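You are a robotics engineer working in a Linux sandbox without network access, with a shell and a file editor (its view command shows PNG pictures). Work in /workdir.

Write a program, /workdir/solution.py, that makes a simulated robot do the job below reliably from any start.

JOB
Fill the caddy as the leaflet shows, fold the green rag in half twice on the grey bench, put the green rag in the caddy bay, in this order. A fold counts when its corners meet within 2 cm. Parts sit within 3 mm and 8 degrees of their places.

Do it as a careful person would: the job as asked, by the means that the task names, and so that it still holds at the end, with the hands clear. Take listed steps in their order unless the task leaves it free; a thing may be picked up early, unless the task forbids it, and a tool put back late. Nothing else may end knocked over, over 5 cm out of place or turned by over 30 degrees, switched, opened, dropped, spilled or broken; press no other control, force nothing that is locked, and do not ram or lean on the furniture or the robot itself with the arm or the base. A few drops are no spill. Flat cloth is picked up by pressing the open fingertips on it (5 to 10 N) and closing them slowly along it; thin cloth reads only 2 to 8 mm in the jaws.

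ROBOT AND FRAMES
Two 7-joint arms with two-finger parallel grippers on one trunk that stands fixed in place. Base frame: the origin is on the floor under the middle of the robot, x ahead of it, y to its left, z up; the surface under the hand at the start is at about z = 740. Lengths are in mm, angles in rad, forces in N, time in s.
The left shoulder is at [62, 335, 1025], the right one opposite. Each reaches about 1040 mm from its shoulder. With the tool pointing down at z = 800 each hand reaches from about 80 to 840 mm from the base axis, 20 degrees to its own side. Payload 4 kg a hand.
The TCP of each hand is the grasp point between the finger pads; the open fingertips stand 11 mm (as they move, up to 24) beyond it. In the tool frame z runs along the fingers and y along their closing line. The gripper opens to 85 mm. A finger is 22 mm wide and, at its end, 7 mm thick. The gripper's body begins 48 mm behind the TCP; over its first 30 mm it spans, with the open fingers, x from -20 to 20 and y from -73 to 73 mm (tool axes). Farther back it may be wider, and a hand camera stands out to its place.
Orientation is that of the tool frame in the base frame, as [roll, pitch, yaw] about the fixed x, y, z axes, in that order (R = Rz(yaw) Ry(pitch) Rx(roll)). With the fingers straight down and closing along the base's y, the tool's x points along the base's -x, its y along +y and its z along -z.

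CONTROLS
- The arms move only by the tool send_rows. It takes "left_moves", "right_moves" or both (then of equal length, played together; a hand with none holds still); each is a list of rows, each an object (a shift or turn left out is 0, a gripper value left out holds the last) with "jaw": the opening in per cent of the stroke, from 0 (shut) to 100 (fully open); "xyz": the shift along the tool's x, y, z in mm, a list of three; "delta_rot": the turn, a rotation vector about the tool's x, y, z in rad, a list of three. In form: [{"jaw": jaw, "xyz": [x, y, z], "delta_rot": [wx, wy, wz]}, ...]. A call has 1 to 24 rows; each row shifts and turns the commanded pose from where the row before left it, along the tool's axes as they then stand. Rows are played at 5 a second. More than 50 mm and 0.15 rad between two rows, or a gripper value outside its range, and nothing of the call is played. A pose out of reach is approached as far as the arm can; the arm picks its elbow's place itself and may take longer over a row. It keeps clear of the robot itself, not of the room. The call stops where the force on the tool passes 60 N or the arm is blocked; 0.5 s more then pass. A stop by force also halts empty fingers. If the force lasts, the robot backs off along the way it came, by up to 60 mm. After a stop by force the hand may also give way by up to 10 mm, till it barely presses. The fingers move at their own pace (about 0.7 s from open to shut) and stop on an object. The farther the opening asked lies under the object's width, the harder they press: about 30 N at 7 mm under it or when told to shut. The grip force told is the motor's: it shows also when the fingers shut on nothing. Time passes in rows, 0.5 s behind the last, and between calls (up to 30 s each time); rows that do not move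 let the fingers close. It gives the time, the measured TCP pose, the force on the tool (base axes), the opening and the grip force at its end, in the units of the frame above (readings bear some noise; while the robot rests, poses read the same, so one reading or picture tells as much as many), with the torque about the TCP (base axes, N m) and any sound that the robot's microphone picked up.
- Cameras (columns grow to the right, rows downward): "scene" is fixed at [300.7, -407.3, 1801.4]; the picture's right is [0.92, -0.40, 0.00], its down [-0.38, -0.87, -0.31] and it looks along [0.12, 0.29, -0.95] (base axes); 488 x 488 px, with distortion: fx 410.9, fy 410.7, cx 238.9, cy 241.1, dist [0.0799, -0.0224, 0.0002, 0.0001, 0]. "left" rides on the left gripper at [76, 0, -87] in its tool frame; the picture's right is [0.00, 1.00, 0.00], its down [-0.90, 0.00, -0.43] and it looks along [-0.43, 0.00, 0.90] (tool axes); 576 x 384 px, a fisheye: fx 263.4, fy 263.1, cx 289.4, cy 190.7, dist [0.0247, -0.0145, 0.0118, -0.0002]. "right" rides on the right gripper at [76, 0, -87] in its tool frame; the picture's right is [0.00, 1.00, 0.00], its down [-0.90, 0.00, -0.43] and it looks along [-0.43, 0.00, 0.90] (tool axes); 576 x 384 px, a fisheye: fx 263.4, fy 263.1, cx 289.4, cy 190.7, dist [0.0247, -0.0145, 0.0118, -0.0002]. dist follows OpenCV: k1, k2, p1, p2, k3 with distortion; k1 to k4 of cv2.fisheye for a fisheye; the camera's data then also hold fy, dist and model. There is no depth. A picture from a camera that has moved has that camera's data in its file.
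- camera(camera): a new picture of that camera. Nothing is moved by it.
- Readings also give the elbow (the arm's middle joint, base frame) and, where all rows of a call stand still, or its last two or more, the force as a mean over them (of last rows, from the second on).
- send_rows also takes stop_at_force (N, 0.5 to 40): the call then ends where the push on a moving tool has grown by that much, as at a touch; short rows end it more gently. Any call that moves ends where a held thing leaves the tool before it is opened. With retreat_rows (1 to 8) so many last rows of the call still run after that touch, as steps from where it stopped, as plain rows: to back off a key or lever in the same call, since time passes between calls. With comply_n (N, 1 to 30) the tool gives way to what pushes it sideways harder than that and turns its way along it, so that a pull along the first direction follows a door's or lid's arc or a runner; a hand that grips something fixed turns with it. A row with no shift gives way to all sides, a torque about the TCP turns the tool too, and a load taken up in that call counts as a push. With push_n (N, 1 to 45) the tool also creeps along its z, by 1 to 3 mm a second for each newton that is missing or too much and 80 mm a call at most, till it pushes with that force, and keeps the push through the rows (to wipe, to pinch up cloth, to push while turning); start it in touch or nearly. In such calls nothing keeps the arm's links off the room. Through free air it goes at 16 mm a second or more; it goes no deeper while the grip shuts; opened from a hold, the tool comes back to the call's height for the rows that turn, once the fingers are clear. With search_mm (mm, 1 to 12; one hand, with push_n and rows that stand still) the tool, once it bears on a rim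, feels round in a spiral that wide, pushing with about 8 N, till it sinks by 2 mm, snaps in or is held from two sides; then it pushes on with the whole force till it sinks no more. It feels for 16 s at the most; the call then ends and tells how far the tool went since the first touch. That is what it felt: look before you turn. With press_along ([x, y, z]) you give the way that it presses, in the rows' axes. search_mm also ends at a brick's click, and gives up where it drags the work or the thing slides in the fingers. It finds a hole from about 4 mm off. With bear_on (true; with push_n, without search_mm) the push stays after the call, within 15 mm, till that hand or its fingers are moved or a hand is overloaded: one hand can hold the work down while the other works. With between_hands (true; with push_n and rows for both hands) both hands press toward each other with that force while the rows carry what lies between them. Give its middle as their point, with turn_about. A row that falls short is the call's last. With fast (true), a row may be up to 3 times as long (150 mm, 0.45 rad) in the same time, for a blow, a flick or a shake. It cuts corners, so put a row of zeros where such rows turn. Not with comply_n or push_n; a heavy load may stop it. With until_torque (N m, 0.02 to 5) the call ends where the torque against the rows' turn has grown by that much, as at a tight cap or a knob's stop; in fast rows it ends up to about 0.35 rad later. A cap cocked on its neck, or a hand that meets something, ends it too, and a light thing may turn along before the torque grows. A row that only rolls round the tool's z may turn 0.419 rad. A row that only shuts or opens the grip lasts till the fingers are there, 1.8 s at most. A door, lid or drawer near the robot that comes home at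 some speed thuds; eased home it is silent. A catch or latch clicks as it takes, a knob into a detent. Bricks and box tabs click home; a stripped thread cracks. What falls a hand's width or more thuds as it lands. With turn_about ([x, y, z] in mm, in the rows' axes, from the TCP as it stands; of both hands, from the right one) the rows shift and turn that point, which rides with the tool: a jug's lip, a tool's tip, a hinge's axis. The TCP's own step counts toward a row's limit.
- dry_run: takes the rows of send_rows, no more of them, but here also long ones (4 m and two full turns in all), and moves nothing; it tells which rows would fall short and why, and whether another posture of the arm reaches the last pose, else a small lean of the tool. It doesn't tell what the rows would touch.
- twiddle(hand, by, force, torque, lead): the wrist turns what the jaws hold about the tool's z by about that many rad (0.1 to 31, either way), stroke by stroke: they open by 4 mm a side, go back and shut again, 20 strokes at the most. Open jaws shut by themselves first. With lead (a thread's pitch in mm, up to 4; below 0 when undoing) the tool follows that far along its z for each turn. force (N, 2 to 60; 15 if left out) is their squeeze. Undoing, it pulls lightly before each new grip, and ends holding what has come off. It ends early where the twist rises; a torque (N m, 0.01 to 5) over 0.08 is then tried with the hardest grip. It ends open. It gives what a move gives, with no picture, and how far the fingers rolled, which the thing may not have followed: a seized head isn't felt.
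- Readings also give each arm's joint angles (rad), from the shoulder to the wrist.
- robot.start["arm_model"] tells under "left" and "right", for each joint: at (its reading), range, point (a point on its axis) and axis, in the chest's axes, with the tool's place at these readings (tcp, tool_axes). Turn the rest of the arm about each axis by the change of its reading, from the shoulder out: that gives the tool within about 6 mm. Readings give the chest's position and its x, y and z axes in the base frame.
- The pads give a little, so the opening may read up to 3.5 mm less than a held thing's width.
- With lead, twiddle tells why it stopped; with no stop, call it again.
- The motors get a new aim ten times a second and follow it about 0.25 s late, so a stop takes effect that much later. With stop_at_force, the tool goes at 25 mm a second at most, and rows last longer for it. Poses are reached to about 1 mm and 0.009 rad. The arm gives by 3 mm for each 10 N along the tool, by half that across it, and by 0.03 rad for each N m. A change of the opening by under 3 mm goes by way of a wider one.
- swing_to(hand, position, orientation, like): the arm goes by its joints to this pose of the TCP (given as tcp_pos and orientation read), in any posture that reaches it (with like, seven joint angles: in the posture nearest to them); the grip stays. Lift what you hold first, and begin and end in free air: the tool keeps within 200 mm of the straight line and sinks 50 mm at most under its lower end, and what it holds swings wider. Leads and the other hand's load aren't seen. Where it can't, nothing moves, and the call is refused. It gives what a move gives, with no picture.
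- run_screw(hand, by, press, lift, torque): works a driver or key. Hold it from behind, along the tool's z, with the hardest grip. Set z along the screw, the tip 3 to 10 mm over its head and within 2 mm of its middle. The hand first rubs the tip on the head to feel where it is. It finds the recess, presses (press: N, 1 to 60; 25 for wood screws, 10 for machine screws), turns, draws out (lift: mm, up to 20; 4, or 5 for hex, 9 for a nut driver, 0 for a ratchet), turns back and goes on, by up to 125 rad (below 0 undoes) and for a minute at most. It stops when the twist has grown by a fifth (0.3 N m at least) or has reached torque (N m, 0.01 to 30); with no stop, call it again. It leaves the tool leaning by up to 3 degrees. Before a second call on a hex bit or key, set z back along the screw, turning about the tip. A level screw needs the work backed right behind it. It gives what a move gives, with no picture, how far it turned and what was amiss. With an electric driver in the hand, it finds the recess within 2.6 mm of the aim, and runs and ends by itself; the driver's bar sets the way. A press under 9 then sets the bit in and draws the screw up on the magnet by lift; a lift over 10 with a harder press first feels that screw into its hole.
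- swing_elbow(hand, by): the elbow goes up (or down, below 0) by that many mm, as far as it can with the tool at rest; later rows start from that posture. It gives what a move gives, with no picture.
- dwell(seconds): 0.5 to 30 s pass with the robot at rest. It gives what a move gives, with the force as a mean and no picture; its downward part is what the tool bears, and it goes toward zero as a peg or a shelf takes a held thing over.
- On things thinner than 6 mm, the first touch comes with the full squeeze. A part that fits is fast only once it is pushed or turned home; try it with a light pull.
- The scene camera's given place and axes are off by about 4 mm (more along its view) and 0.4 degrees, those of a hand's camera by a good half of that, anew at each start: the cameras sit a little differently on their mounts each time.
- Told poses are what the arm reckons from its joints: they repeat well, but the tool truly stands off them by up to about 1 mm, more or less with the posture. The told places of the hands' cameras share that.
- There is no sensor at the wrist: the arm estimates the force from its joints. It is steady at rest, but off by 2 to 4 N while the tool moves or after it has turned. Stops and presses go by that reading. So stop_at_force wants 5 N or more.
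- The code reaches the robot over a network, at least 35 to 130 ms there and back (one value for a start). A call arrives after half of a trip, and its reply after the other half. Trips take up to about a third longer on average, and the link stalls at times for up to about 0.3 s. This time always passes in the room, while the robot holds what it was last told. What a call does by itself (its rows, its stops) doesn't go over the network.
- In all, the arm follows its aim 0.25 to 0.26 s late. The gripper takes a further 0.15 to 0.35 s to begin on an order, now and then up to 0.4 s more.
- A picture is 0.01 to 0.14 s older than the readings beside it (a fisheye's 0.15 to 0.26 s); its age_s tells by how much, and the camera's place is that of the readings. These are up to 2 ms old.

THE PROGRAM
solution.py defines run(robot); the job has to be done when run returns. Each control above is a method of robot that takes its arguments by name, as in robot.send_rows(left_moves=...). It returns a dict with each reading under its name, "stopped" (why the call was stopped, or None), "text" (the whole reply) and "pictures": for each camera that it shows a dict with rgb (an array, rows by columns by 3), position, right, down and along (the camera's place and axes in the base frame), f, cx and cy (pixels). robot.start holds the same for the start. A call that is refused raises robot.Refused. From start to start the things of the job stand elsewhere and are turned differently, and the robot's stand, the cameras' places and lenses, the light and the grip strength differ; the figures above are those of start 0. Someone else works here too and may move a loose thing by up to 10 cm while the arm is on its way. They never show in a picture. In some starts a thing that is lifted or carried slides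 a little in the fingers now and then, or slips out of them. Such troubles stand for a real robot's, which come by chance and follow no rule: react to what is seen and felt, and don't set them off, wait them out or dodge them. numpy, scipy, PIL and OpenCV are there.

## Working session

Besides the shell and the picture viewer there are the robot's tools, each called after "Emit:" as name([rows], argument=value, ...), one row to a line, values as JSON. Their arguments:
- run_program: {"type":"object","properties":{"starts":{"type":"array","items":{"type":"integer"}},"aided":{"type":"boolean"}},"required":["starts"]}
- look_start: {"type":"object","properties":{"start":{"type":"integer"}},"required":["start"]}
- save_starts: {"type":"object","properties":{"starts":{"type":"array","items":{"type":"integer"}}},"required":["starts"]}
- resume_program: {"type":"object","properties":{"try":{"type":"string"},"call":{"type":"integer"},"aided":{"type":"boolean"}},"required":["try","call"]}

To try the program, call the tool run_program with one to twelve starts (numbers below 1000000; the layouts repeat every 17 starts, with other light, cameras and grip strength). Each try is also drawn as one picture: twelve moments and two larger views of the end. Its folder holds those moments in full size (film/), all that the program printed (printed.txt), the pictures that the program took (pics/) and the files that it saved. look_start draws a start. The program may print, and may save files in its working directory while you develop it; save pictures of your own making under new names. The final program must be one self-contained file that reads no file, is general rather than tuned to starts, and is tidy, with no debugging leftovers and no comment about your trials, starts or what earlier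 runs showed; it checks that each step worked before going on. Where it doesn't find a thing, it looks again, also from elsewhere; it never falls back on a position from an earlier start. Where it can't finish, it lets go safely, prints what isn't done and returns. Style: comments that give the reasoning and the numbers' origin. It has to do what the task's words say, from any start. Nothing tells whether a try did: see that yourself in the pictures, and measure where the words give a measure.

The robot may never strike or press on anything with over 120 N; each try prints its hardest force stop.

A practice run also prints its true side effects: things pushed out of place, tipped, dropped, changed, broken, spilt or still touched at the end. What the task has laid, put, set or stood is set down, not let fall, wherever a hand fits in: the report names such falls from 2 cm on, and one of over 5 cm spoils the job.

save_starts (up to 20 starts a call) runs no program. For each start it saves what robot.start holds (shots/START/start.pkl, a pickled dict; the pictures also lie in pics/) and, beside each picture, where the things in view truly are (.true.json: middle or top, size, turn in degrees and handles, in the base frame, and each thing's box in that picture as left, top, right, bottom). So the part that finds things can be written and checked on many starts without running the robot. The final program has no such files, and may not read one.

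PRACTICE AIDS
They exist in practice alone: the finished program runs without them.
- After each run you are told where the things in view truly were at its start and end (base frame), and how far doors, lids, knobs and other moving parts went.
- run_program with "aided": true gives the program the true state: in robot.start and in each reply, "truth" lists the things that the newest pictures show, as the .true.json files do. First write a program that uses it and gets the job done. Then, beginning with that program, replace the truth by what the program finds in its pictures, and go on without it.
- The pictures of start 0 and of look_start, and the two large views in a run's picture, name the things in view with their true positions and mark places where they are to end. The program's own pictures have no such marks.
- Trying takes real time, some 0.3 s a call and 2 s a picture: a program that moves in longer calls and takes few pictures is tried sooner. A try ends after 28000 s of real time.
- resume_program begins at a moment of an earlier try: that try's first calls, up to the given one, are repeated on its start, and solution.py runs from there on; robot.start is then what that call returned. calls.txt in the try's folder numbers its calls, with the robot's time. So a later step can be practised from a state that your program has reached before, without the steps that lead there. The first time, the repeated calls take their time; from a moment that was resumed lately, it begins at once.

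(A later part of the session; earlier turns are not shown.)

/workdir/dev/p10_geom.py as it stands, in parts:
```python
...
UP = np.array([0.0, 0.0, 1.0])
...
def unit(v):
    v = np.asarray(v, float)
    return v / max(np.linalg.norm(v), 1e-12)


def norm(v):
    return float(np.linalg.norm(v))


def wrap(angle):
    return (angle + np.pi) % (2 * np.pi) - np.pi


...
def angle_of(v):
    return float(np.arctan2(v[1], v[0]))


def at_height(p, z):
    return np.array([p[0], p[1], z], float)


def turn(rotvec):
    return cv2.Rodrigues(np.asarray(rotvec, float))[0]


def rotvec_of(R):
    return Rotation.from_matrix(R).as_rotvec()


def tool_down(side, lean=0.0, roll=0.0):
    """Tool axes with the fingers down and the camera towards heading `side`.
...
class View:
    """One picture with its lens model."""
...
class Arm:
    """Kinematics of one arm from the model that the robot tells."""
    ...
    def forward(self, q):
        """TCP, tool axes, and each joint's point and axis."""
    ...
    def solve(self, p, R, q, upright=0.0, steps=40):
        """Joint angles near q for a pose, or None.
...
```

View /workdir/tmp/a.png

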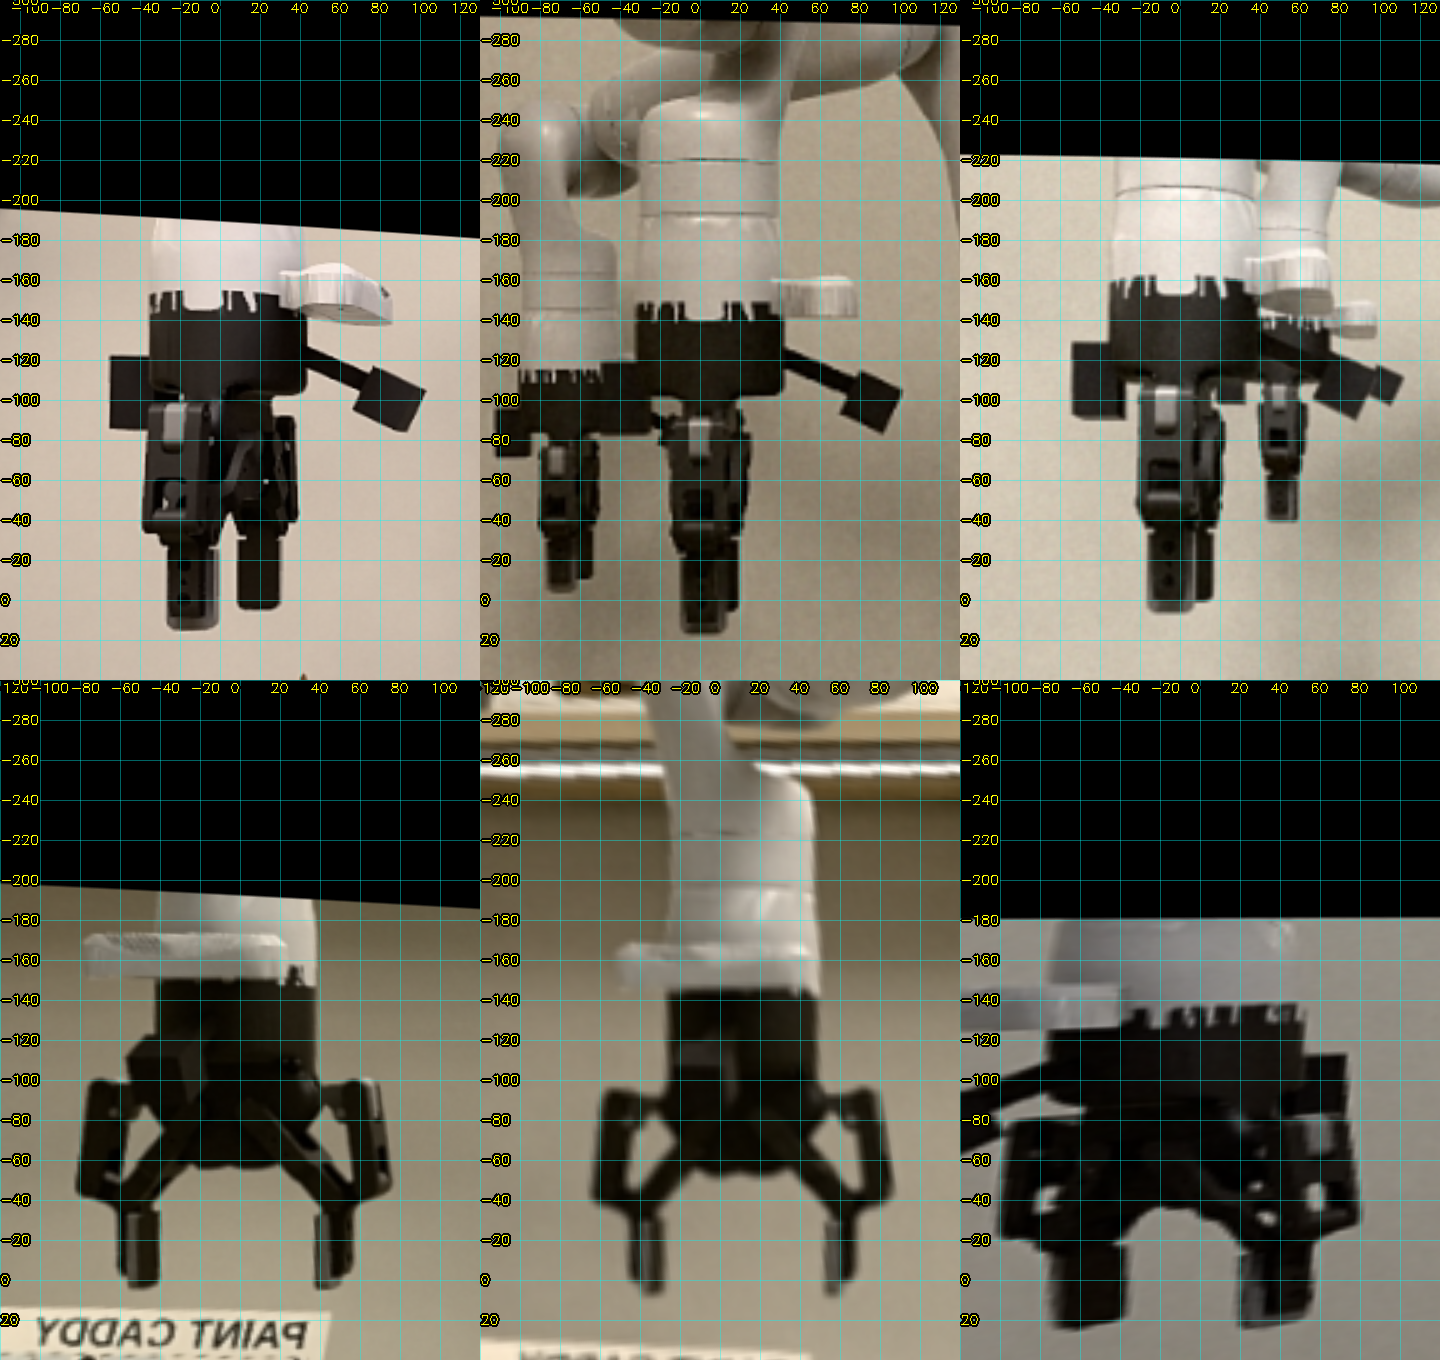

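View /workdir/tmp/b.png

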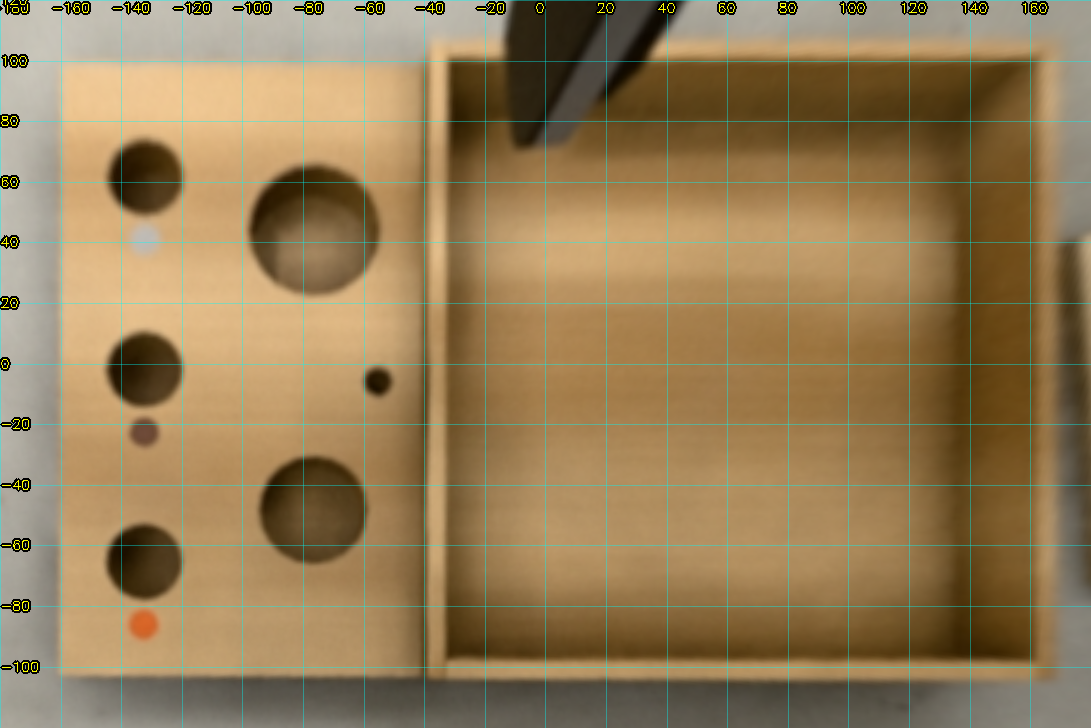

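```bash
cd /workdir; cat > dev/p20_motion.py <<'E'


# ------------------------------------------------------------------ motion

class Trouble(Exception):
    """A step went wrong in a way that calls for a new look and a new try."""


def split_pose(R):
    """Tool axes as (level rotation vector that tips the tool, camera side)."""
    axis = np.cross(-UP, R[:, 2])
    tip = unit(axis) * np.arctan2(norm(axis), -R[2, 2])
    return tip, angle_of(turn(-tip) @ R[:, 0])


def join_pose(tip, side):
    return turn(tip) @ tool_down(side)


class Goal:
    """A place that a hand passes, with the speed (mm/s) of the way there."""

    def __init__(self, p, R=None, jaw=None, speed=220.0):
        self.p, self.R, self.jaw, self.speed = np.array(p, float), R, jaw, speed


class Hand:
    STROKE = 85.0

    def __init__(self, rig, name):
        self.rig, self.name = rig, name
        start = rig.robot.start
        self.arm = Arm(start["arm_model"][name], np.array(start["chest position"]),
                       start["chest axes"])
        self.shoulder = self.arm.points[0]

    def _read(self, key):
        return np.array(self.rig.readings[f"{self.name}_{key}"], float)

    p = property(lambda self: self._read("tcp_pos"))
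    q = property(lambda self: self._read("joint angles"))
    force = property(lambda self: self._read("force"))
    width = property(lambda self: float(self._read("gripper_width")))
    R = property(lambda self: Rotation.from_euler("xyz", self._read("orientation")).as_matrix())

    def bearing(self, p):
        return angle_of(np.asarray(p) - self.shoulder)

    def posture(self, p, R):
        """The elbow-up joint angles for a pose, or None if it is out of reach."""
        wrist = p - 310 * R[:, 2]  # the last two joints meet 310 mm behind the TCP
        if norm(wrist - self.arm.points[1]) > 722:  # 420 + 314 mm of arm, a little bent
            return None
        seed = [self.arm.axes[0, 2] * self.bearing(wrist), 0.6, 0.0, 1.3, 0.0, 1.2, 0.0]
        _, axes, _, joint_axes = self.arm.forward(seed)
        seed[6] = np.sign(joint_axes[6, 2]) * wrap(split_pose(R)[1] - split_pose(axes)[1])
        return self.arm.solve(p, R, seed, upright=0.5)

    def side_now(self):
        """The camera side, counted on the branch that the last joint is on."""
        q = self.q
        _, R, _, axes = self.arm.forward(np.append(q[:6], 0.0))
        mid = self.bearing(self.p) + wrap(split_pose(R)[1] - self.bearing(self.p))
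        guess = mid - q[6] * float(axes[6] @ R[:, 2])
        return guess + wrap(split_pose(self.R)[1] - guess)

    def legs(self, goals):
        """Start and end of each leg as (place, tip, side).

        Turns go round the way that keeps the last joint off its stops, which
        lie where the camera faces the shoulder.
        """
        last = (self.p, split_pose(self.R)[0], self.side_now())
        out = []
        for goal in goals:
            tip, side = last[1:]
            if goal.R is not None:
                tip, side = split_pose(goal.R)
                mid = self.bearing(goal.p - 310 * goal.R[:, 2])
                near = last[2] + wrap(side - last[2])
                side = near if abs(near - last[2]) < 0.3 else mid + wrap(side - mid)
            out.append((last, (goal.p, tip, side)))
            last = out[-1][1]
        return out

    def go(self, *goals, **options):
        return self.rig.go({self: goals}, **options)

    def grip(self, width):
        return self.rig.send({self: [{"jaw": 100 * width / self.STROKE}]})

    def settle(self, p, R, within=0.4):
        """Take out the millimetre or so by which a move misses its aim."""
        for _ in range(3):
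            if norm(self.p - p) < within and norm(rotvec_of(self.R.T @ R)) < 0.006:
                break
            self.go(Goal(p, R))

    def look(self):
        return self.rig.look(self.name)


class Rig:
    """The robot: both hands, the latest readings and the pictures."""

    def __init__(self, robot):
        self.robot = robot
        self.readings = dict(robot.start)
        self.left, self.right = Hand(self, "left"), Hand(self, "right")

    def call(self, control, **arguments):
        try:
            reply = getattr(self.robot, control)(**arguments)
        except self.robot.Refused as refusal:
            raise Trouble(f"{control} was refused: {refusal}") from None
        self.readings.update(reply)
        return reply

    def look(self, camera):
        return View(self.call("camera", camera=camera)["pictures"][camera])

    def wait(self, seconds):
        self.call("dwell", seconds=seconds)

    def send(self, rows, **options):
        """Play rows, 24 to a call; gives the reason of a stop, or None."""
        for i in range(0, max(map(len, rows.values())), 24):
            moves = {hand.name + "_moves": r[i:i + 24] for hand, r in rows.items()}
            stopped = self.call("send_rows", **moves, **options)["stopped"]
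            if stopped:
                return stopped
        return None

    def go(self, plan, **options):
        """Lead one or both hands through their goals, leg by leg in step."""
        legs = {hand: hand.legs(goals) for hand, goals in plan.items()}
        rows = {hand: [] for hand in plan}
        for i in range(len(next(iter(plan.values())))):
            count = 1
            for hand, goals in plan.items():
                a, b = legs[hand][i]
                turning = np.hypot(norm(b[1] - a[1]), b[2] - a[2])
                step = min(goals[i].speed / 5, 48.0)  # 5 rows a second, 50 mm and 0.15 rad a row
                count = max(count, int(np.ceil(max(norm(b[0] - a[0]) / step, turning / 0.125))))
            for hand, goals in plan.items():
                a, b = legs[hand][i]
                R = join_pose(a[1], a[2])
                for k in range(1, count + 1):
                    t = k / count
                    after = join_pose(a[1] + t * (b[1] - a[1]), a[2] + t * (b[2] - a[2]))
                    row = {"xyz": (R.T @ (b[0] - a[0]) / count).tolist(),
                           "delta_rot": rotvec_of(R.T @ after).tolist()}
                    if k == 1 and goals[i].jaw is not None:
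                        row["jaw"] = 100 * goals[i].jaw / Hand.STROKE
                    rows[hand].append(row)
                    R = after
        return self.send(rows, **options)
E
cat > dev/dbg.py <<'E'


# ---- development hooks (not part of the final program)
import time as _time, pickle as _pickle, json as _json
_T0=_time.time()
np.set_printoptions(precision=1,suppress=True,linewidth=200)
_N=[0]
_TRUTH={}
_oldcall=Rig.call
_LOG=open('log.jsonl','w')
def _call(self,control,**a):
    _N[0]+=1
    rep=_oldcall(self,control,**a)
    for t in rep.get('truth') or []: _TRUTH[t['name']]=t
    if rep.get('stopped') and 'as was asked' not in rep['stopped']: print(f'   [call {_N[0]}] STOP',rep['stopped'][:200])
    if control=='send_rows':
        extra=[k+': '+str(v) for k,v in rep.items() if not k.startswith(('left_','right_','chest','truth','pictures','text','stopped','clock')) and 'joints allow' not in k and not k.startswith('stopped')]
        if extra: print(f'   [call {_N[0]}]',[e[:200] for e in extra])
    rec={k:v for k,v in rep.items() if k not in('pictures','text')}
    rec['n']=_N[0]; rec['control']=control; rec['real']=round(_time.time()-_T0,1)
    rec['args']={k:v for k,v in a.items() if not k.endswith('_moves')}
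    if control=='camera': rec['pos']=[float(x) for x in rep['pictures'][a['camera']]['position']]
    _LOG.write(_json.dumps(rec,default=str)+'\n'); _LOG.flush()
    return rep
Rig.call=_call
def T(rig,name):
    for t in rig.readings.get('truth') or []: _TRUTH[t['name']]=t
    return _TRUTH.get(name)
def note(rig,*a):
    print(f"[{_N[0]} t={rig.readings['clock']} r={_time.time()-_T0:.0f}]",*a)
def corners(rig):
    t=T(rig,'green rag'); return np.array(t['own_corners']) if t else None
def ragnote(rig,tag):
    t=T(rig,'green rag')
    note(rig,tag,'L',rig.left.p,rig.left.width,'R',rig.right.p,rig.right.width,t and (np.array(t['own_corners']).astype(int).tolist(),t['lies_open'],t['top_z']))
def snap(rig,cam,name):
    rep=rig.call('camera',camera=cam)
    _pickle.dump((rep['pictures'][cam],rep.get('truth')),open(name+'.pkl','wb'))
    return View(rep['pictures'][cam])
E
cat > dev/e1.py <<'E'
def run(robot):
    rig=Rig(robot)
    np.set_printoptions(precision=2)
    goals={h:[Goal(at_height(h.p,max(h.p[2],1080)),tool_down(h.bearing(h.p)))] for h in (rig.left,rig.right)}
    for h in goals: note(rig,h.name,h.side_now(),h.q,h._read('elbow'))
    rig.go(goals)
    for h in goals: note(rig,h.name,h.side_now(),h.q,h._read('elbow'),h.p)
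    for h in goals:
        q=h.posture(h.p,h.R); note(rig,'want',q, h.arm.forward(q)[2][3])
        try:
            rep=rig.call('swing_to',hand=h.name,position=h.p.tolist(),orientation=h._read('orientation').tolist(),like=q.tolist())
        except Trouble as e: print(e)
        note(rig,h.name,h.q,h._read('elbow'),h.p)
    rig.go({rig.left:[Goal([400,300,1100],tool_down(0))],rig.right:[Goal([400,-400,1100],tool_down(0))]})
    for h in goals: note(rig,h.name,h.q,h._read('elbow'),h.p); snap(rig,h.name,h.name+'1')
    h=rig.right
    for p,s in [([400,-500,1000],0.),([550,-450,1000],1.57),([350,-450,1000],-1.57),([450,-100,1000],0.)]:
        h.go(Goal(p,tool_down(s))); note(rig,h.name,h.q,h._read('elbow'),h.p,'want',h.posture(h.p,h.R)); snap(rig,'right','r%d'%_N[0])
E
cat > dev/mk.sh <<'E'
#!/bin/bash
cd /workdir/dev; cat "$@" > ../solution.py; python3 -c "import ast;ast.parse(open('/workdir/solution.py').read())"
E
chmod +x dev/mk.sh; dev/mk.sh p10_geom.py p20_motion.py dbg.py e1.py
```

```text
(no output)
```

Emit:
run_program(starts=[0,4,9,12,16], aided=true)

```text
start 0: the program ran to its end; ended at 26 s after 15 calls; force stops 0; side effects: none; picture: runs/005_start0/film.png
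truly, at the start (base frame, mm): paint caddy middle [492.0, -81.0, 757.0], turned -95.0 degrees; orange dropper bottle middle [410.0, -421.0, 787.0], turned -20.0 degrees; brown dropper bottle middle [363.0, -315.0, 779.0], turned 171.0 degrees; grey dropper bottle middle [343.0, -450.0, 779.0], turned -26.0 degrees; yellow pigment jar middle [598.0, -497.0, 761.0], turned -53.0 degrees; white rinsing cup middle [408.0, -501.0, 772.0], turned 14.0 degrees; red stippling brush middle [460.0, -385.0, 818.0], turned -90.0 degrees; green rag middle [520.0, 229.0, 759.0], its own corners [[514.0, 293.0, 763.0], [443.0, 257.0, 745.0], [611.0, 113.0, 741.0], [623.0, 260.0, 741.0]], 35% lying open; grey bench top [725.0, -20.0, 740.0], turned -90.0 degrees; caddy bay top [487.0, -143.0, 746.0], turned -95.0 degrees; bottle board middle [465.0, -385.0, 753.0], turned -90.0 degrees; paint caddy leaflet middle [811.0, -142.0, 873.0], turned -83.0 degrees
truly, at the end (base frame, mm): paint caddy middle [492.0, -81.0, 757.0], turned -95.0 degrees; orange dropper bottle middle [410.0, -421.0, 787.0], turned -20.0 degrees; brown dropper bottle middle [363.0, -315.0, 779.0], turned 171.0 degrees; grey dropper bottle middle [343.0, -450.0, 779.0], turned -26.0 degrees; yellow pigment jar middle [598.0, -497.0, 761.0], turned -53.0 degrees; white rinsing cup middle [408.0, -501.0, 772.0], turned 14.0 degrees; red stippling brush middle [460.0, -385.0, 818.0], turned -90.0 degrees; green rag middle [520.0, 229.0, 759.0], its own corners [[514.0, 293.0, 763.0], [443.0, 257.0, 745.0], [611.0, 113.0, 741.0], [623.0, 260.0, 741.0]], 35% lying open; grey bench top [725.0, -20.0, 740.0], turned -90.0 degrees; caddy bay top [487.0, -143.0, 746.0], turned -95.0 degrees; bottle board middle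 [465.0, -385.0, 753.0], turned -90.0 degrees; paint caddy leaflet middle [811.0, -142.0, 873.0], turned -83.0 degrees
[0 t=0.0 r=0] left -3.14 [ 0.33  0.61 -0.38  0.92  0.22  1.64  2.51] [ 290.   258.1 1370.1]
[0 t=0.0 r=0] right -3.1399995926534485 [ 0.41  0.56  0.97  1.47 -0.46  1.36 -2.56] [ 270.  -246.  1380.1]
[1 t=5.4 r=3] left -0.499 [ 0.56  0.58  0.14  0.94 -0.08  1.62  0.05] [ 260.1  210.  1375. ] [ 539.3   66.4 1081.8]
[1 t=5.4 r=3] right -0.1680089816623468 [ 0.01  0.4   0.28  1.25 -0.11  1.5   0.09] [ 225.  -334.1 1412. ] [ 530.6 -409.9 1081.7]
[1 t=5.4 r=3] want [ 0.52  0.59  0.05  0.93 -0.03  1.62  0.02] [ 264.55  218.79 1375.11]
[2 t=6.5 r=4] left [ 0.52  0.58  0.05  0.93 -0.03  1.62  0.02] [ 264.9  219.1 1374.9] [ 539.4   66.7 1082. ]
[2 t=6.5 r=4] want [-0.14  0.4   0.04  1.25 -0.01  1.5   0.01] [ 220.21 -358.41 1412.8 ]
[3 t=8.0 r=5] right [-0.13  0.39  0.06  1.25 -0.02  1.5   0.02] [ 220.1 -356.  1413. ] [ 530.5 -409.7 1081.5]
[4 t=10.0 r=6] left [ 0.27  0.06  0.21  1.62 -0.01  1.45 -0.07] [  86.   327.9 1445.1] [ 399.1  299.7 1100.2]
[5 t=10.0 r=8] right [-0.17  0.08  0.04  1.6  -0.01  1.46  0.21] [  92.  -341.1 1443.9] [ 400.2 -400.1 1100. ]
[7 t=12.3 r=10] right [-0.35  0.22  0.14  1.77 -0.04  1.16  0.51] [ 144.  -367.2 1435.1] [ 400.  -499.6 1000. ] want [-0.45  0.22  0.02  1.76 -0.01  1.16  0.48]
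[9 t=16.3 r=13] right [-0.36  0.51 -0.2   1.34  0.1   1.3   1.73] [ 250.  -408.  1391.9] [ 549.7 -451.4  999.3] want [-0.22  0.5   0.04  1.35 -0.02  1.3   1.83]
[12 t=22.8 r=17] right [-0.09  0.06  0.33  1.96 -0.02  1.12 -1.15] [  85.8 -338.2 1445.2] [ 349.2 -448.8  999.7] want [-0.4   0.06 -0.    1.95 -0.    1.12 -1.18]
[14 t=26.1 r=20] right [ 0.41  0.4  -0.18  1.52  0.07  1.24 -0.59] [ 211.1 -271.  1412.8] [450.7 -99.9 998.9] want [ 0.56  0.39  0.04  1.53 -0.01  1.24 -0.51]

start 4: the program ran to its end; ended at 26 s after 15 calls; force stops 0; side effects: none; picture: runs/005_start4/film.png
truly, at the start (base frame, mm): paint caddy middle [414.0, -33.0, 757.0], turned 79.0 degrees; orange dropper bottle middle [464.0, -411.0, 779.0], turned 81.0 degrees; brown dropper bottle middle [418.0, -601.0, 779.0], turned -125.0 degrees; grey dropper bottle middle [543.0, -604.0, 779.0], turned 169.0 degrees; yellow pigment jar middle [254.0, -303.0, 758.0], turned 90.0 degrees; white rinsing cup middle [488.0, -343.0, 768.0], turned -117.0 degrees; red stippling brush middle [358.0, -353.0, 818.0], turned -87.0 degrees; green rag middle [429.0, 209.0, 768.0], its own corners [[410.0, 240.0, 741.0], [353.0, 148.0, 742.0], [389.0, 221.0, 813.0], [519.0, 241.0, 742.0]], 20% lying open; grey bench top [625.0, -20.0, 740.0], turned -90.0 degrees; caddy bay top [426.0, 28.0, 746.0], turned 79.0 degrees; bottle board middle [363.0, -353.0, 753.0], turned -87.0 degrees; paint caddy leaflet middle [701.0, -119.0, 873.0], turned -96.0 degrees
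truly, at the end (base frame, mm): paint caddy middle [414.0, -33.0, 757.0], turned 79.0 degrees; orange dropper bottle middle [464.0, -411.0, 779.0], turned 81.0 degrees; brown dropper bottle middle [418.0, -601.0, 779.0], turned -125.0 degrees; grey dropper bottle middle [543.0, -604.0, 779.0], turned 169.0 degrees; yellow pigment jar middle [254.0, -303.0, 758.0], turned 90.0 degrees; white rinsing cup middle [488.0, -343.0, 768.0], turned -117.0 degrees; red stippling brush middle [358.0, -353.0, 818.0], turned -87.0 degrees; green rag middle [429.0, 209.0, 768.0], its own corners [[410.0, 240.0, 741.0], [353.0, 148.0, 742.0], [389.0, 221.0, 813.0], [519.0, 241.0, 742.0]], 20% lying open; grey bench top [625.0, -20.0, 740.0], turned -90.0 degrees; caddy bay top [426.0, 28.0, 746.0], turned 79.0 degrees; paint caddy leaflet middle [701.0, -119.0, 873.0], turned -96.0 degrees; bottle board middle [363.0, -353.0, 753.0], turned -87.0 degrees
[0 t=0.0 r=0] left -3.141001592654457 [ 0.28  0.43 -0.44  1.41  0.18  1.34  2.41] [ 229.2  288.1 1407.9]
[0 t=0.0 r=0] right 3.1431857145261377 [-0.65  0.61 -1.38  1.5   0.59  1.52  2.42] [ 239.9 -480.1 1374. ]
[1 t=5.4 r=3] left -0.5709908146644279 [ 0.6   0.38  0.05  1.28 -0.02  1.49  0.02] [ 190.8  247.9 1416.1] [ 453.    78.1 1079.7]
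[1 t=5.4 r=3] right 0.1469964073413483 [-0.29  0.31 -0.61  1.44  0.17  1.45 -0.17] [ 179.  -372.9 1426.1] [ 472.5 -268.4 1080.4]
[1 t=5.4 r=3] want [ 0.59  0.38  0.04  1.28 -0.02  1.49  0.02] [ 191.49  248.49 1416.07]
[2 t=6.3 r=4] left [ 0.59  0.38  0.05  1.28 -0.02  1.49  0.03] [ 190.8  247.9 1416.1] [ 453.1   78.3 1079.8]
[2 t=6.3 r=4] want [ 0.17  0.25  0.03  1.45 -0.01  1.44  0.01] [ 165.2  -317.82 1432.08]
[3 t=8.7 r=5] right [ 0.15  0.25  0.02  1.45 -0.01  1.44  0.01] [ 165.  -319.1 1431.8] [ 472.  -268.2 1080.6]
[4 t=10.7 r=6] left [ 0.31  0.06  0.25  1.62 -0.02  1.46 -0.07] [  87.   327.1 1445.1] [ 398.6  300.2 1099.9]
[5 t=10.7 r=9] right [-0.07  0.08  0.15  1.6  -0.01  1.46  0.22] [  93.  -338.  1444.1] [ 400.3 -399.5 1100.3]
[7 t=12.3 r=11] right [-0.26  0.22  0.26  1.77 -0.06  1.16  0.53] [ 149.1 -359.9 1435.2] [ 399.4 -501.2  999.9] want [-0.45  0.22  0.02  1.76 -0.    1.16  0.47]
[9 t=15.6 r=14] right [-0.3   0.5  -0.1   1.34  0.06  1.3   1.77] [ 250.9 -395.  1393.9] [ 550.3 -448.6 1000.7] want [-0.21  0.5   0.04  1.35 -0.02  1.3   1.83]
[12 t=22.1 r=18] right [-0.01  0.07  0.42  1.95 -0.03  1.13 -1.13] [  91.  -336.  1443.8] [ 350.4 -450.2 1000.1] want [-0.4   0.07 -0.    1.94 -0.    1.13 -1.17]
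[14 t=25.4 r=21] right [ 0.5   0.38 -0.04  1.53  0.01  1.23 -0.54] [ 199.9 -259.  1414.8] [ 449.6  -99.7 1000.6] want [ 0.55  0.38  0.04  1.53 -0.02  1.23 -0.51]

start 9: the program ran to its end; ended at 28 s after 15 calls; force stops 0; side effects: none; picture: runs/005_start9/film.png
truly, at the start (base frame, mm): paint caddy middle [487.0, -159.0, 757.0], turned 96.0 degrees; orange dropper bottle middle [662.0, -601.0, 779.0], turned 110.0 degrees; brown dropper bottle middle [588.0, -421.0, 779.0], turned -178.0 degrees; grey dropper bottle middle [615.0, -541.0, 779.0], turned 129.0 degrees; yellow pigment jar middle [367.0, -532.0, 761.0], turned 3.0 degrees; white rinsing cup middle [345.0, -448.0, 768.0], turned -86.0 degrees; red stippling brush middle [460.0, -485.0, 818.0], turned -90.0 degrees; green rag middle [528.0, 107.0, 758.0], its own corners [[538.0, 132.0, 741.0], [416.0, 115.0, 741.0], [555.0, 16.0, 777.0], [631.0, 129.0, 741.0]], 34% lying open; caddy bay top [480.0, -97.0, 746.0], turned 96.0 degrees; paint caddy leaflet middle [739.0, -217.0, 873.0], turned -86.0 degrees; bottle board middle [465.0, -485.0, 753.0], turned -90.0 degrees
truly, at the end (base frame, mm): paint caddy middle [487.0, -159.0, 757.0], turned 96.0 degrees; orange dropper bottle middle [662.0, -601.0, 779.0], turned 110.0 degrees; brown dropper bottle middle [588.0, -421.0, 779.0], turned -178.0 degrees; grey dropper bottle middle [615.0, -541.0, 779.0], turned 129.0 degrees; yellow pigment jar middle [367.0, -532.0, 761.0], turned 3.0 degrees; white rinsing cup middle [345.0, -448.0, 768.0], turned -86.0 degrees; red stippling brush middle [460.0, -485.0, 818.0], turned -90.0 degrees; green rag middle [528.0, 107.0, 758.0], its own corners [[538.0,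 132.0, 741.0], [416.0, 115.0, 741.0], [555.0, 16.0, 777.0], [631.0, 129.0, 741.0]], 34% lying open; caddy bay top [480.0, -97.0, 746.0], turned 96.0 degrees; paint caddy leaflet middle [739.0, -217.0, 873.0], turned -86.0 degrees
[0 t=0.0 r=0] left -3.1379995926534483 [ 0.41  0.69 -0.39  0.84  0.24  1.65  2.45] [ 306.1  231.1 1352. ]
[0 t=0.0 r=0] right -3.14 [-0.47  0.15  0.73  1.83 -0.11  1.2  -1.91] [ 116.8 -367.2 1439.9]
[1 t=4.8 r=3] left -0.5619994073461955 [ 0.6   0.66  0.11  0.81 -0.07  1.68  0.04] [ 274.8  188.  1356.8] [ 542.6   26.6 1080.4]
[1 t=4.8 r=3] right -1.0929988146912049 [-0.61  0.09  0.54  1.67 -0.05  1.4   0.07] [  89.9 -358.9 1443.8] [ 220.9 -640.5 1079.8]
[1 t=4.8 r=3] want [ 0.58  0.66  0.05  0.81 -0.03  1.68  0.02] [ 278.55  193.45 1357.32]
[2 t=5.9 r=3] left [ 0.58  0.66  0.05  0.81 -0.03  1.68  0.02] [ 279.2  193.9 1358.1] [ 542.7   26.8 1080.5]
[2 t=5.9 r=3] want [-1.09  0.09  0.01  1.65  0.    1.39  0.  ] [  73.66 -367.42 1443.67]
[3 t=8.0 r=5] right [-1.03  0.09  0.07  1.66 -0.01  1.39  0.01] [  75.2 -366.9 1443.9] [ 221.1 -640.5 1079.4]
[4 t=11.2 r=6] left [ 0.29  0.07  0.22  1.61 -0.02  1.46 -0.06] [  90.3  327.  1443.9] [ 400.7  299.1 1100.2]
[5 t=11.2 r=8] right [-0.53  0.1  -0.35  1.59  0.03  1.46  0.17] [  90.9 -354.9 1444. ] [ 399.9 -401.1 1100.2]
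[7 t=13.7 r=11] right [-0.72  0.24 -0.31  1.75  0.08  1.16  0.38] [ 129.9 -398.1 1434.1] [ 400.5 -498.6 1000.1] want [-0.45  0.22  0.02  1.76 -0.01  1.16  0.47]
[9 t=17.8 r=13] right [-0.61  0.58 -0.65  1.33  0.35  1.34  1.54] [ 243.1 -465.9 1379. ] [ 549.4 -451.1 1000.1] want [-0.22  0.5   0.04  1.35 -0.02  1.29  1.83]
[12 t=24.5 r=18] right [-0.44  0.07 -0.05  1.95  0.    1.12 -1.18] [  83.8 -347.  1445.1] [ 349.8 -449.6 1000.3] want [-0.4   0.07 -0.    1.95  0.    1.12 -1.18]
[14 t=27.9 r=21] right [ 0.15  0.45 -0.57  1.51  0.24  1.26 -0.75] [ 238.8 -308.8 1405. ] [ 448.5  -98.6 1000.1] want [ 0.56  0.39  0.04  1.53 -0.02  1.24 -0.51]

start 12: the program ran to its end; ended at 26 s after 15 calls; force stops 0; side effects: none; picture: runs/005_start12/film.png
truly, at the start (base frame, mm): paint caddy middle [489.0, -94.0, 757.0], turned 72.0 degrees; orange dropper bottle middle [444.0, -558.0, 779.0], turned -46.0 degrees; brown dropper bottle middle [427.0, -359.0, 787.0], turned 166.0 degrees; grey dropper bottle middle [579.0, -421.0, 752.0], turned -98.0 degrees; yellow pigment jar middle [354.0, -342.0, 761.0], turned -113.0 degrees; white rinsing cup middle [654.0, -600.0, 768.0], turned 24.0 degrees; red stippling brush middle [469.0, -410.0, 818.0], turned -94.0 degrees; green rag middle [503.0, 232.0, 765.0], its own corners [[511.0, 268.0, 762.0], [406.0, 253.0, 744.0], [456.0, 277.0, 788.0], [608.0, 265.0, 741.0]], 21% lying open; grey bench top [725.0, -70.0, 740.0], turned -90.0 degrees; caddy bay top [508.0, -35.0, 746.0], turned 72.0 degrees; bottle board middle [474.0, -410.0, 753.0], turned -94.0 degrees; paint caddy leaflet middle [779.0, -157.0, 873.0], turned -92.0 degrees
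truly, at the end (base frame, mm): paint caddy middle [489.0, -94.0, 757.0], turned 72.0 degrees; orange dropper bottle middle [444.0, -558.0, 779.0], turned -46.0 degrees; brown dropper bottle middle [427.0, -359.0, 787.0], turned 166.0 degrees; grey dropper bottle middle [579.0, -421.0, 752.0], turned -98.0 degrees; yellow pigment jar middle [354.0, -342.0, 761.0], turned -113.0 degrees; white rinsing cup middle [654.0, -600.0, 768.0], turned 24.0 degrees; red stippling brush middle [469.0, -410.0, 818.0], turned -94.0 degrees; green rag middle [503.0, 232.0, 765.0], its own corners [[511.0, 268.0, 762.0], [406.0, 253.0, 744.0], [456.0, 277.0, 788.0], [608.0, 265.0, 741.0]], 21% lying open; grey bench top [725.0, -70.0, 740.0], turned -90.0 degrees; caddy bay top [508.0, -35.0, 746.0], turned 72.0 degrees; paint caddy leaflet middle [779.0, -157.0, 873.0], turned -92.0 degrees; bottle board middle [474.0, -410.0, 753.0], turned -94.0 degrees
[0 t=0.0 r=0] left -3.1400035926586516 [-0.09  0.43 -0.57  1.38  0.23  1.4   2.66] [ 232.   352.1 1408.2]
[0 t=0.0 r=0] right 3.143184899833034 [-0.53  0.38 -1.26  1.52  0.36  1.5   2.41] [ 185.  -415.  1418.1]
[1 t=5.2 r=3] left -0.2789968146879 [ 0.28  0.36 -0.01  1.31  0.    1.47 -0.  ] [ 204.1  294.1 1417.8] [ 504.5  200.9 1078.5]
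[1 t=5.2 r=3] right 0.3489995926534485 [-0.15  0.2  -0.61  1.53  0.12  1.44 -0.12] [ 139.1 -347.9 1437.8] [ 413.7 -201.2 1088.5]
[1 t=5.2 r=3] want [ 0.31  0.36  0.04  1.31 -0.01  1.47  0.01] [ 203.17  290.3  1418.47]
[2 t=6.1 r=4] left [ 0.28  0.36 -0.01  1.31  0.    1.47  0.  ] [ 205.1  295.1 1418.2] [ 504.5  201.  1078.4]
[2 t=6.1 r=4] want [ 0.36  0.16  0.02  1.55 -0.    1.44  0.01] [ 123.29 -311.86 1440.4 ]
[3 t=8.6 r=5] right [ 0.33  0.15 -0.02  1.55  0.    1.44  0.  ] [ 123.  -313.7 1441. ] [ 413.4 -200.9 1088.8]
[4 t=10.4 r=6] left [ 0.16  0.06  0.08  1.62 -0.01  1.46 -0.08] [  87.   331.  1445.2] [ 399.   299.5 1100.5]
[5 t=10.4 r=8] right [ 0.    0.08  0.23  1.61 -0.02  1.46  0.23] [  94.  -336.1 1444. ] [ 399.6 -400.5 1100.2]
[7 t=12.1 r=11] right [-0.2   0.22  0.33  1.77 -0.08  1.17  0.55] [ 152.  -354.9 1435. ] [ 398.9 -499.6  999.5] want [-0.45  0.22  0.02  1.76 -0.01  1.16  0.47]
[9 t=15.5 r=13] right [-0.24  0.5   0.    1.34  0.    1.31  1.81] [ 256.1 -382.7 1393.1] [ 550.2 -450.   999.8] want [-0.22  0.5   0.04  1.34 -0.02  1.31  1.83]
[12 t=22.2 r=18] right [ 0.09  0.06  0.52  1.96 -0.03  1.12 -1.13] [  88.1 -334.1 1445. ] [ 350.2 -449.8 1000. ] want [-0.4   0.06 -0.    1.95  0.    1.12 -1.17]
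[14 t=25.8 r=22] right [ 0.57  0.38  0.07  1.54 -0.03  1.23 -0.5 ] [ 193.9 -249.9 1415.9] [449.6 -99.5 999.7] want [ 0.55  0.38  0.04  1.54 -0.02  1.23 -0.51]

start 16: the program ran to its end; ended at 31 s after 16 calls; force stops 0; side effects: none; picture: runs/005_start16/film.png
truly, at the start (base frame, mm): paint caddy middle [547.0, -159.0, 757.0], turned -97.0 degrees; orange dropper bottle middle [576.0, -569.0, 787.0], turned 160.0 degrees; brown dropper bottle middle [667.0, -427.0, 779.0], turned 165.0 degrees; grey dropper bottle middle [424.0, -454.0, 779.0], turned -42.0 degrees; yellow pigment jar middle [401.0, -384.0, 761.0], turned 25.0 degrees; white rinsing cup middle [407.0, -533.0, 768.0], turned 120.0 degrees; red stippling brush middle [525.0, -473.0, 818.0], turned -95.0 degrees; green rag middle [552.0, 158.0, 764.0], its own corners [[588.0, 192.0, 741.0], [449.0, 188.0, 771.0], [495.0, 206.0, 770.0], [658.0, 164.0, 741.0]], 23% lying open; grey bench top [775.0, -120.0, 740.0], turned -90.0 degrees; caddy bay top [540.0, -221.0, 746.0], turned -97.0 degrees; bottle board middle [530.0, -474.0, 753.0], turned -95.0 degrees
truly, at the end (base frame, mm): paint caddy middle [547.0, -159.0, 757.0], turned -97.0 degrees; orange dropper bottle middle [576.0, -569.0, 787.0], turned 160.0 degrees; brown dropper bottle middle [667.0, -427.0, 779.0], turned 165.0 degrees; grey dropper bottle middle [424.0, -454.0, 779.0], turned -42.0 degrees; yellow pigment jar middle [401.0, -384.0, 761.0], turned 25.0 degrees; white rinsing cup middle [407.0, -533.0, 768.0], turned 120.0 degrees; red stippling brush middle [525.0, -473.0, 818.0], turned -95.0 degrees; green rag middle [552.0, 158.0, 764.0], its own corners [[588.0, 192.0, 741.0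], [449.0, 188.0, 771.0], [495.0, 206.0, 770.0], [658.0, 164.0, 741.0]], 23% lying open; grey bench top [775.0, -120.0, 740.0], turned -90.0 degrees; caddy bay top [540.0, -221.0, 746.0], turned -97.0 degrees; paint caddy leaflet middle [853.0, -209.0, 873.0], turned -107.0 degrees
[0 t=0.0 r=0] left -3.142185307179586 [ 0.3   0.4  -0.38  1.38  0.15  1.39  2.46] [ 215.   289.  1414.1]
[0 t=0.0 r=0] right 3.141184714525782 [ 2.06 -0.65  1.34  1.61  0.64  1.68  2.44] [ 185.8 -546.9 1363. ]
[2 t=6.3 r=5] left -0.5500035926586516 [ 0.61  0.35  0.09  1.32 -0.04  1.47  0.03] [ 182.9  251.  1418.9] [ 451.1   88.6 1079.1]
[2 t=6.3 r=5] right -0.03699840734554287 [ 2.21 -0.17  2.14  1.61  0.15  1.44 -0.12] [ 112.2 -375.1 1439.9] [ 422.2 -342.3 1090.6]
[2 t=6.3 r=5] want [ 0.57  0.35  0.04  1.32 -0.02  1.47  0.01] [ 185.4   255.42 1419.56]
[3 t=7.3 r=6] left [ 0.58  0.35  0.05  1.31 -0.02  1.47  0.02] [ 184.9  253.9 1419.2] [ 451.1   88.7 1079.2]
[3 t=7.3 r=6] want [-0.03  0.12  0.01  1.58  0.    1.44  0.  ] [ 111.36 -336.68 1442.55]
[4 t=13.7 r=9] right [ 0.04  0.12  0.09  1.59 -0.01  1.44  0.02] [ 110.8 -333.1 1442.9] [ 422.4 -341.9 1090.7]
[5 t=16.1 r=11] left [ 0.31  0.06  0.24  1.62 -0.02  1.46 -0.07] [  88.1  327.  1445.2] [ 399.9  298.8 1100.3]
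[6 t=16.1 r=12] right [-0.06  0.08  0.16  1.6  -0.01  1.47  0.22] [  95.  -338.  1444.1] [ 399.6 -400.2 1100.1]
[8 t=17.7 r=14] right [-0.32  0.22  0.18  1.76 -0.04  1.16  0.51] [ 147.  -365.2 1434.9] [ 400.6 -500.3  999.8] want [-0.45  0.22  0.02  1.76 -0.01  1.16  0.47]
[10 t=20.9 r=17] right [-0.34  0.51 -0.17  1.34  0.09  1.3   1.75] [ 250.1 -404.1 1393.1] [ 549.3 -448.1 1000. ] want [-0.22  0.5   0.04  1.35 -0.02  1.3   1.83]
[13 t=27.2 r=22] right [-0.07  0.06  0.35  1.96 -0.02  1.12 -1.15] [  86.8 -338.1 1445.1] [ 349.5 -449.9  999.9] want [-0.4   0.07 -0.    1.95 -0.    1.12 -1.18]
[15 t=30.4 r=24] right [ 0.43  0.39 -0.15  1.52  0.06  1.24 -0.59] [ 209.1 -268.1 1414.2] [449.3 -99.3 999.7] want [ 0.56  0.39  0.04  1.52 -0.01  1.24 -0.52]
```

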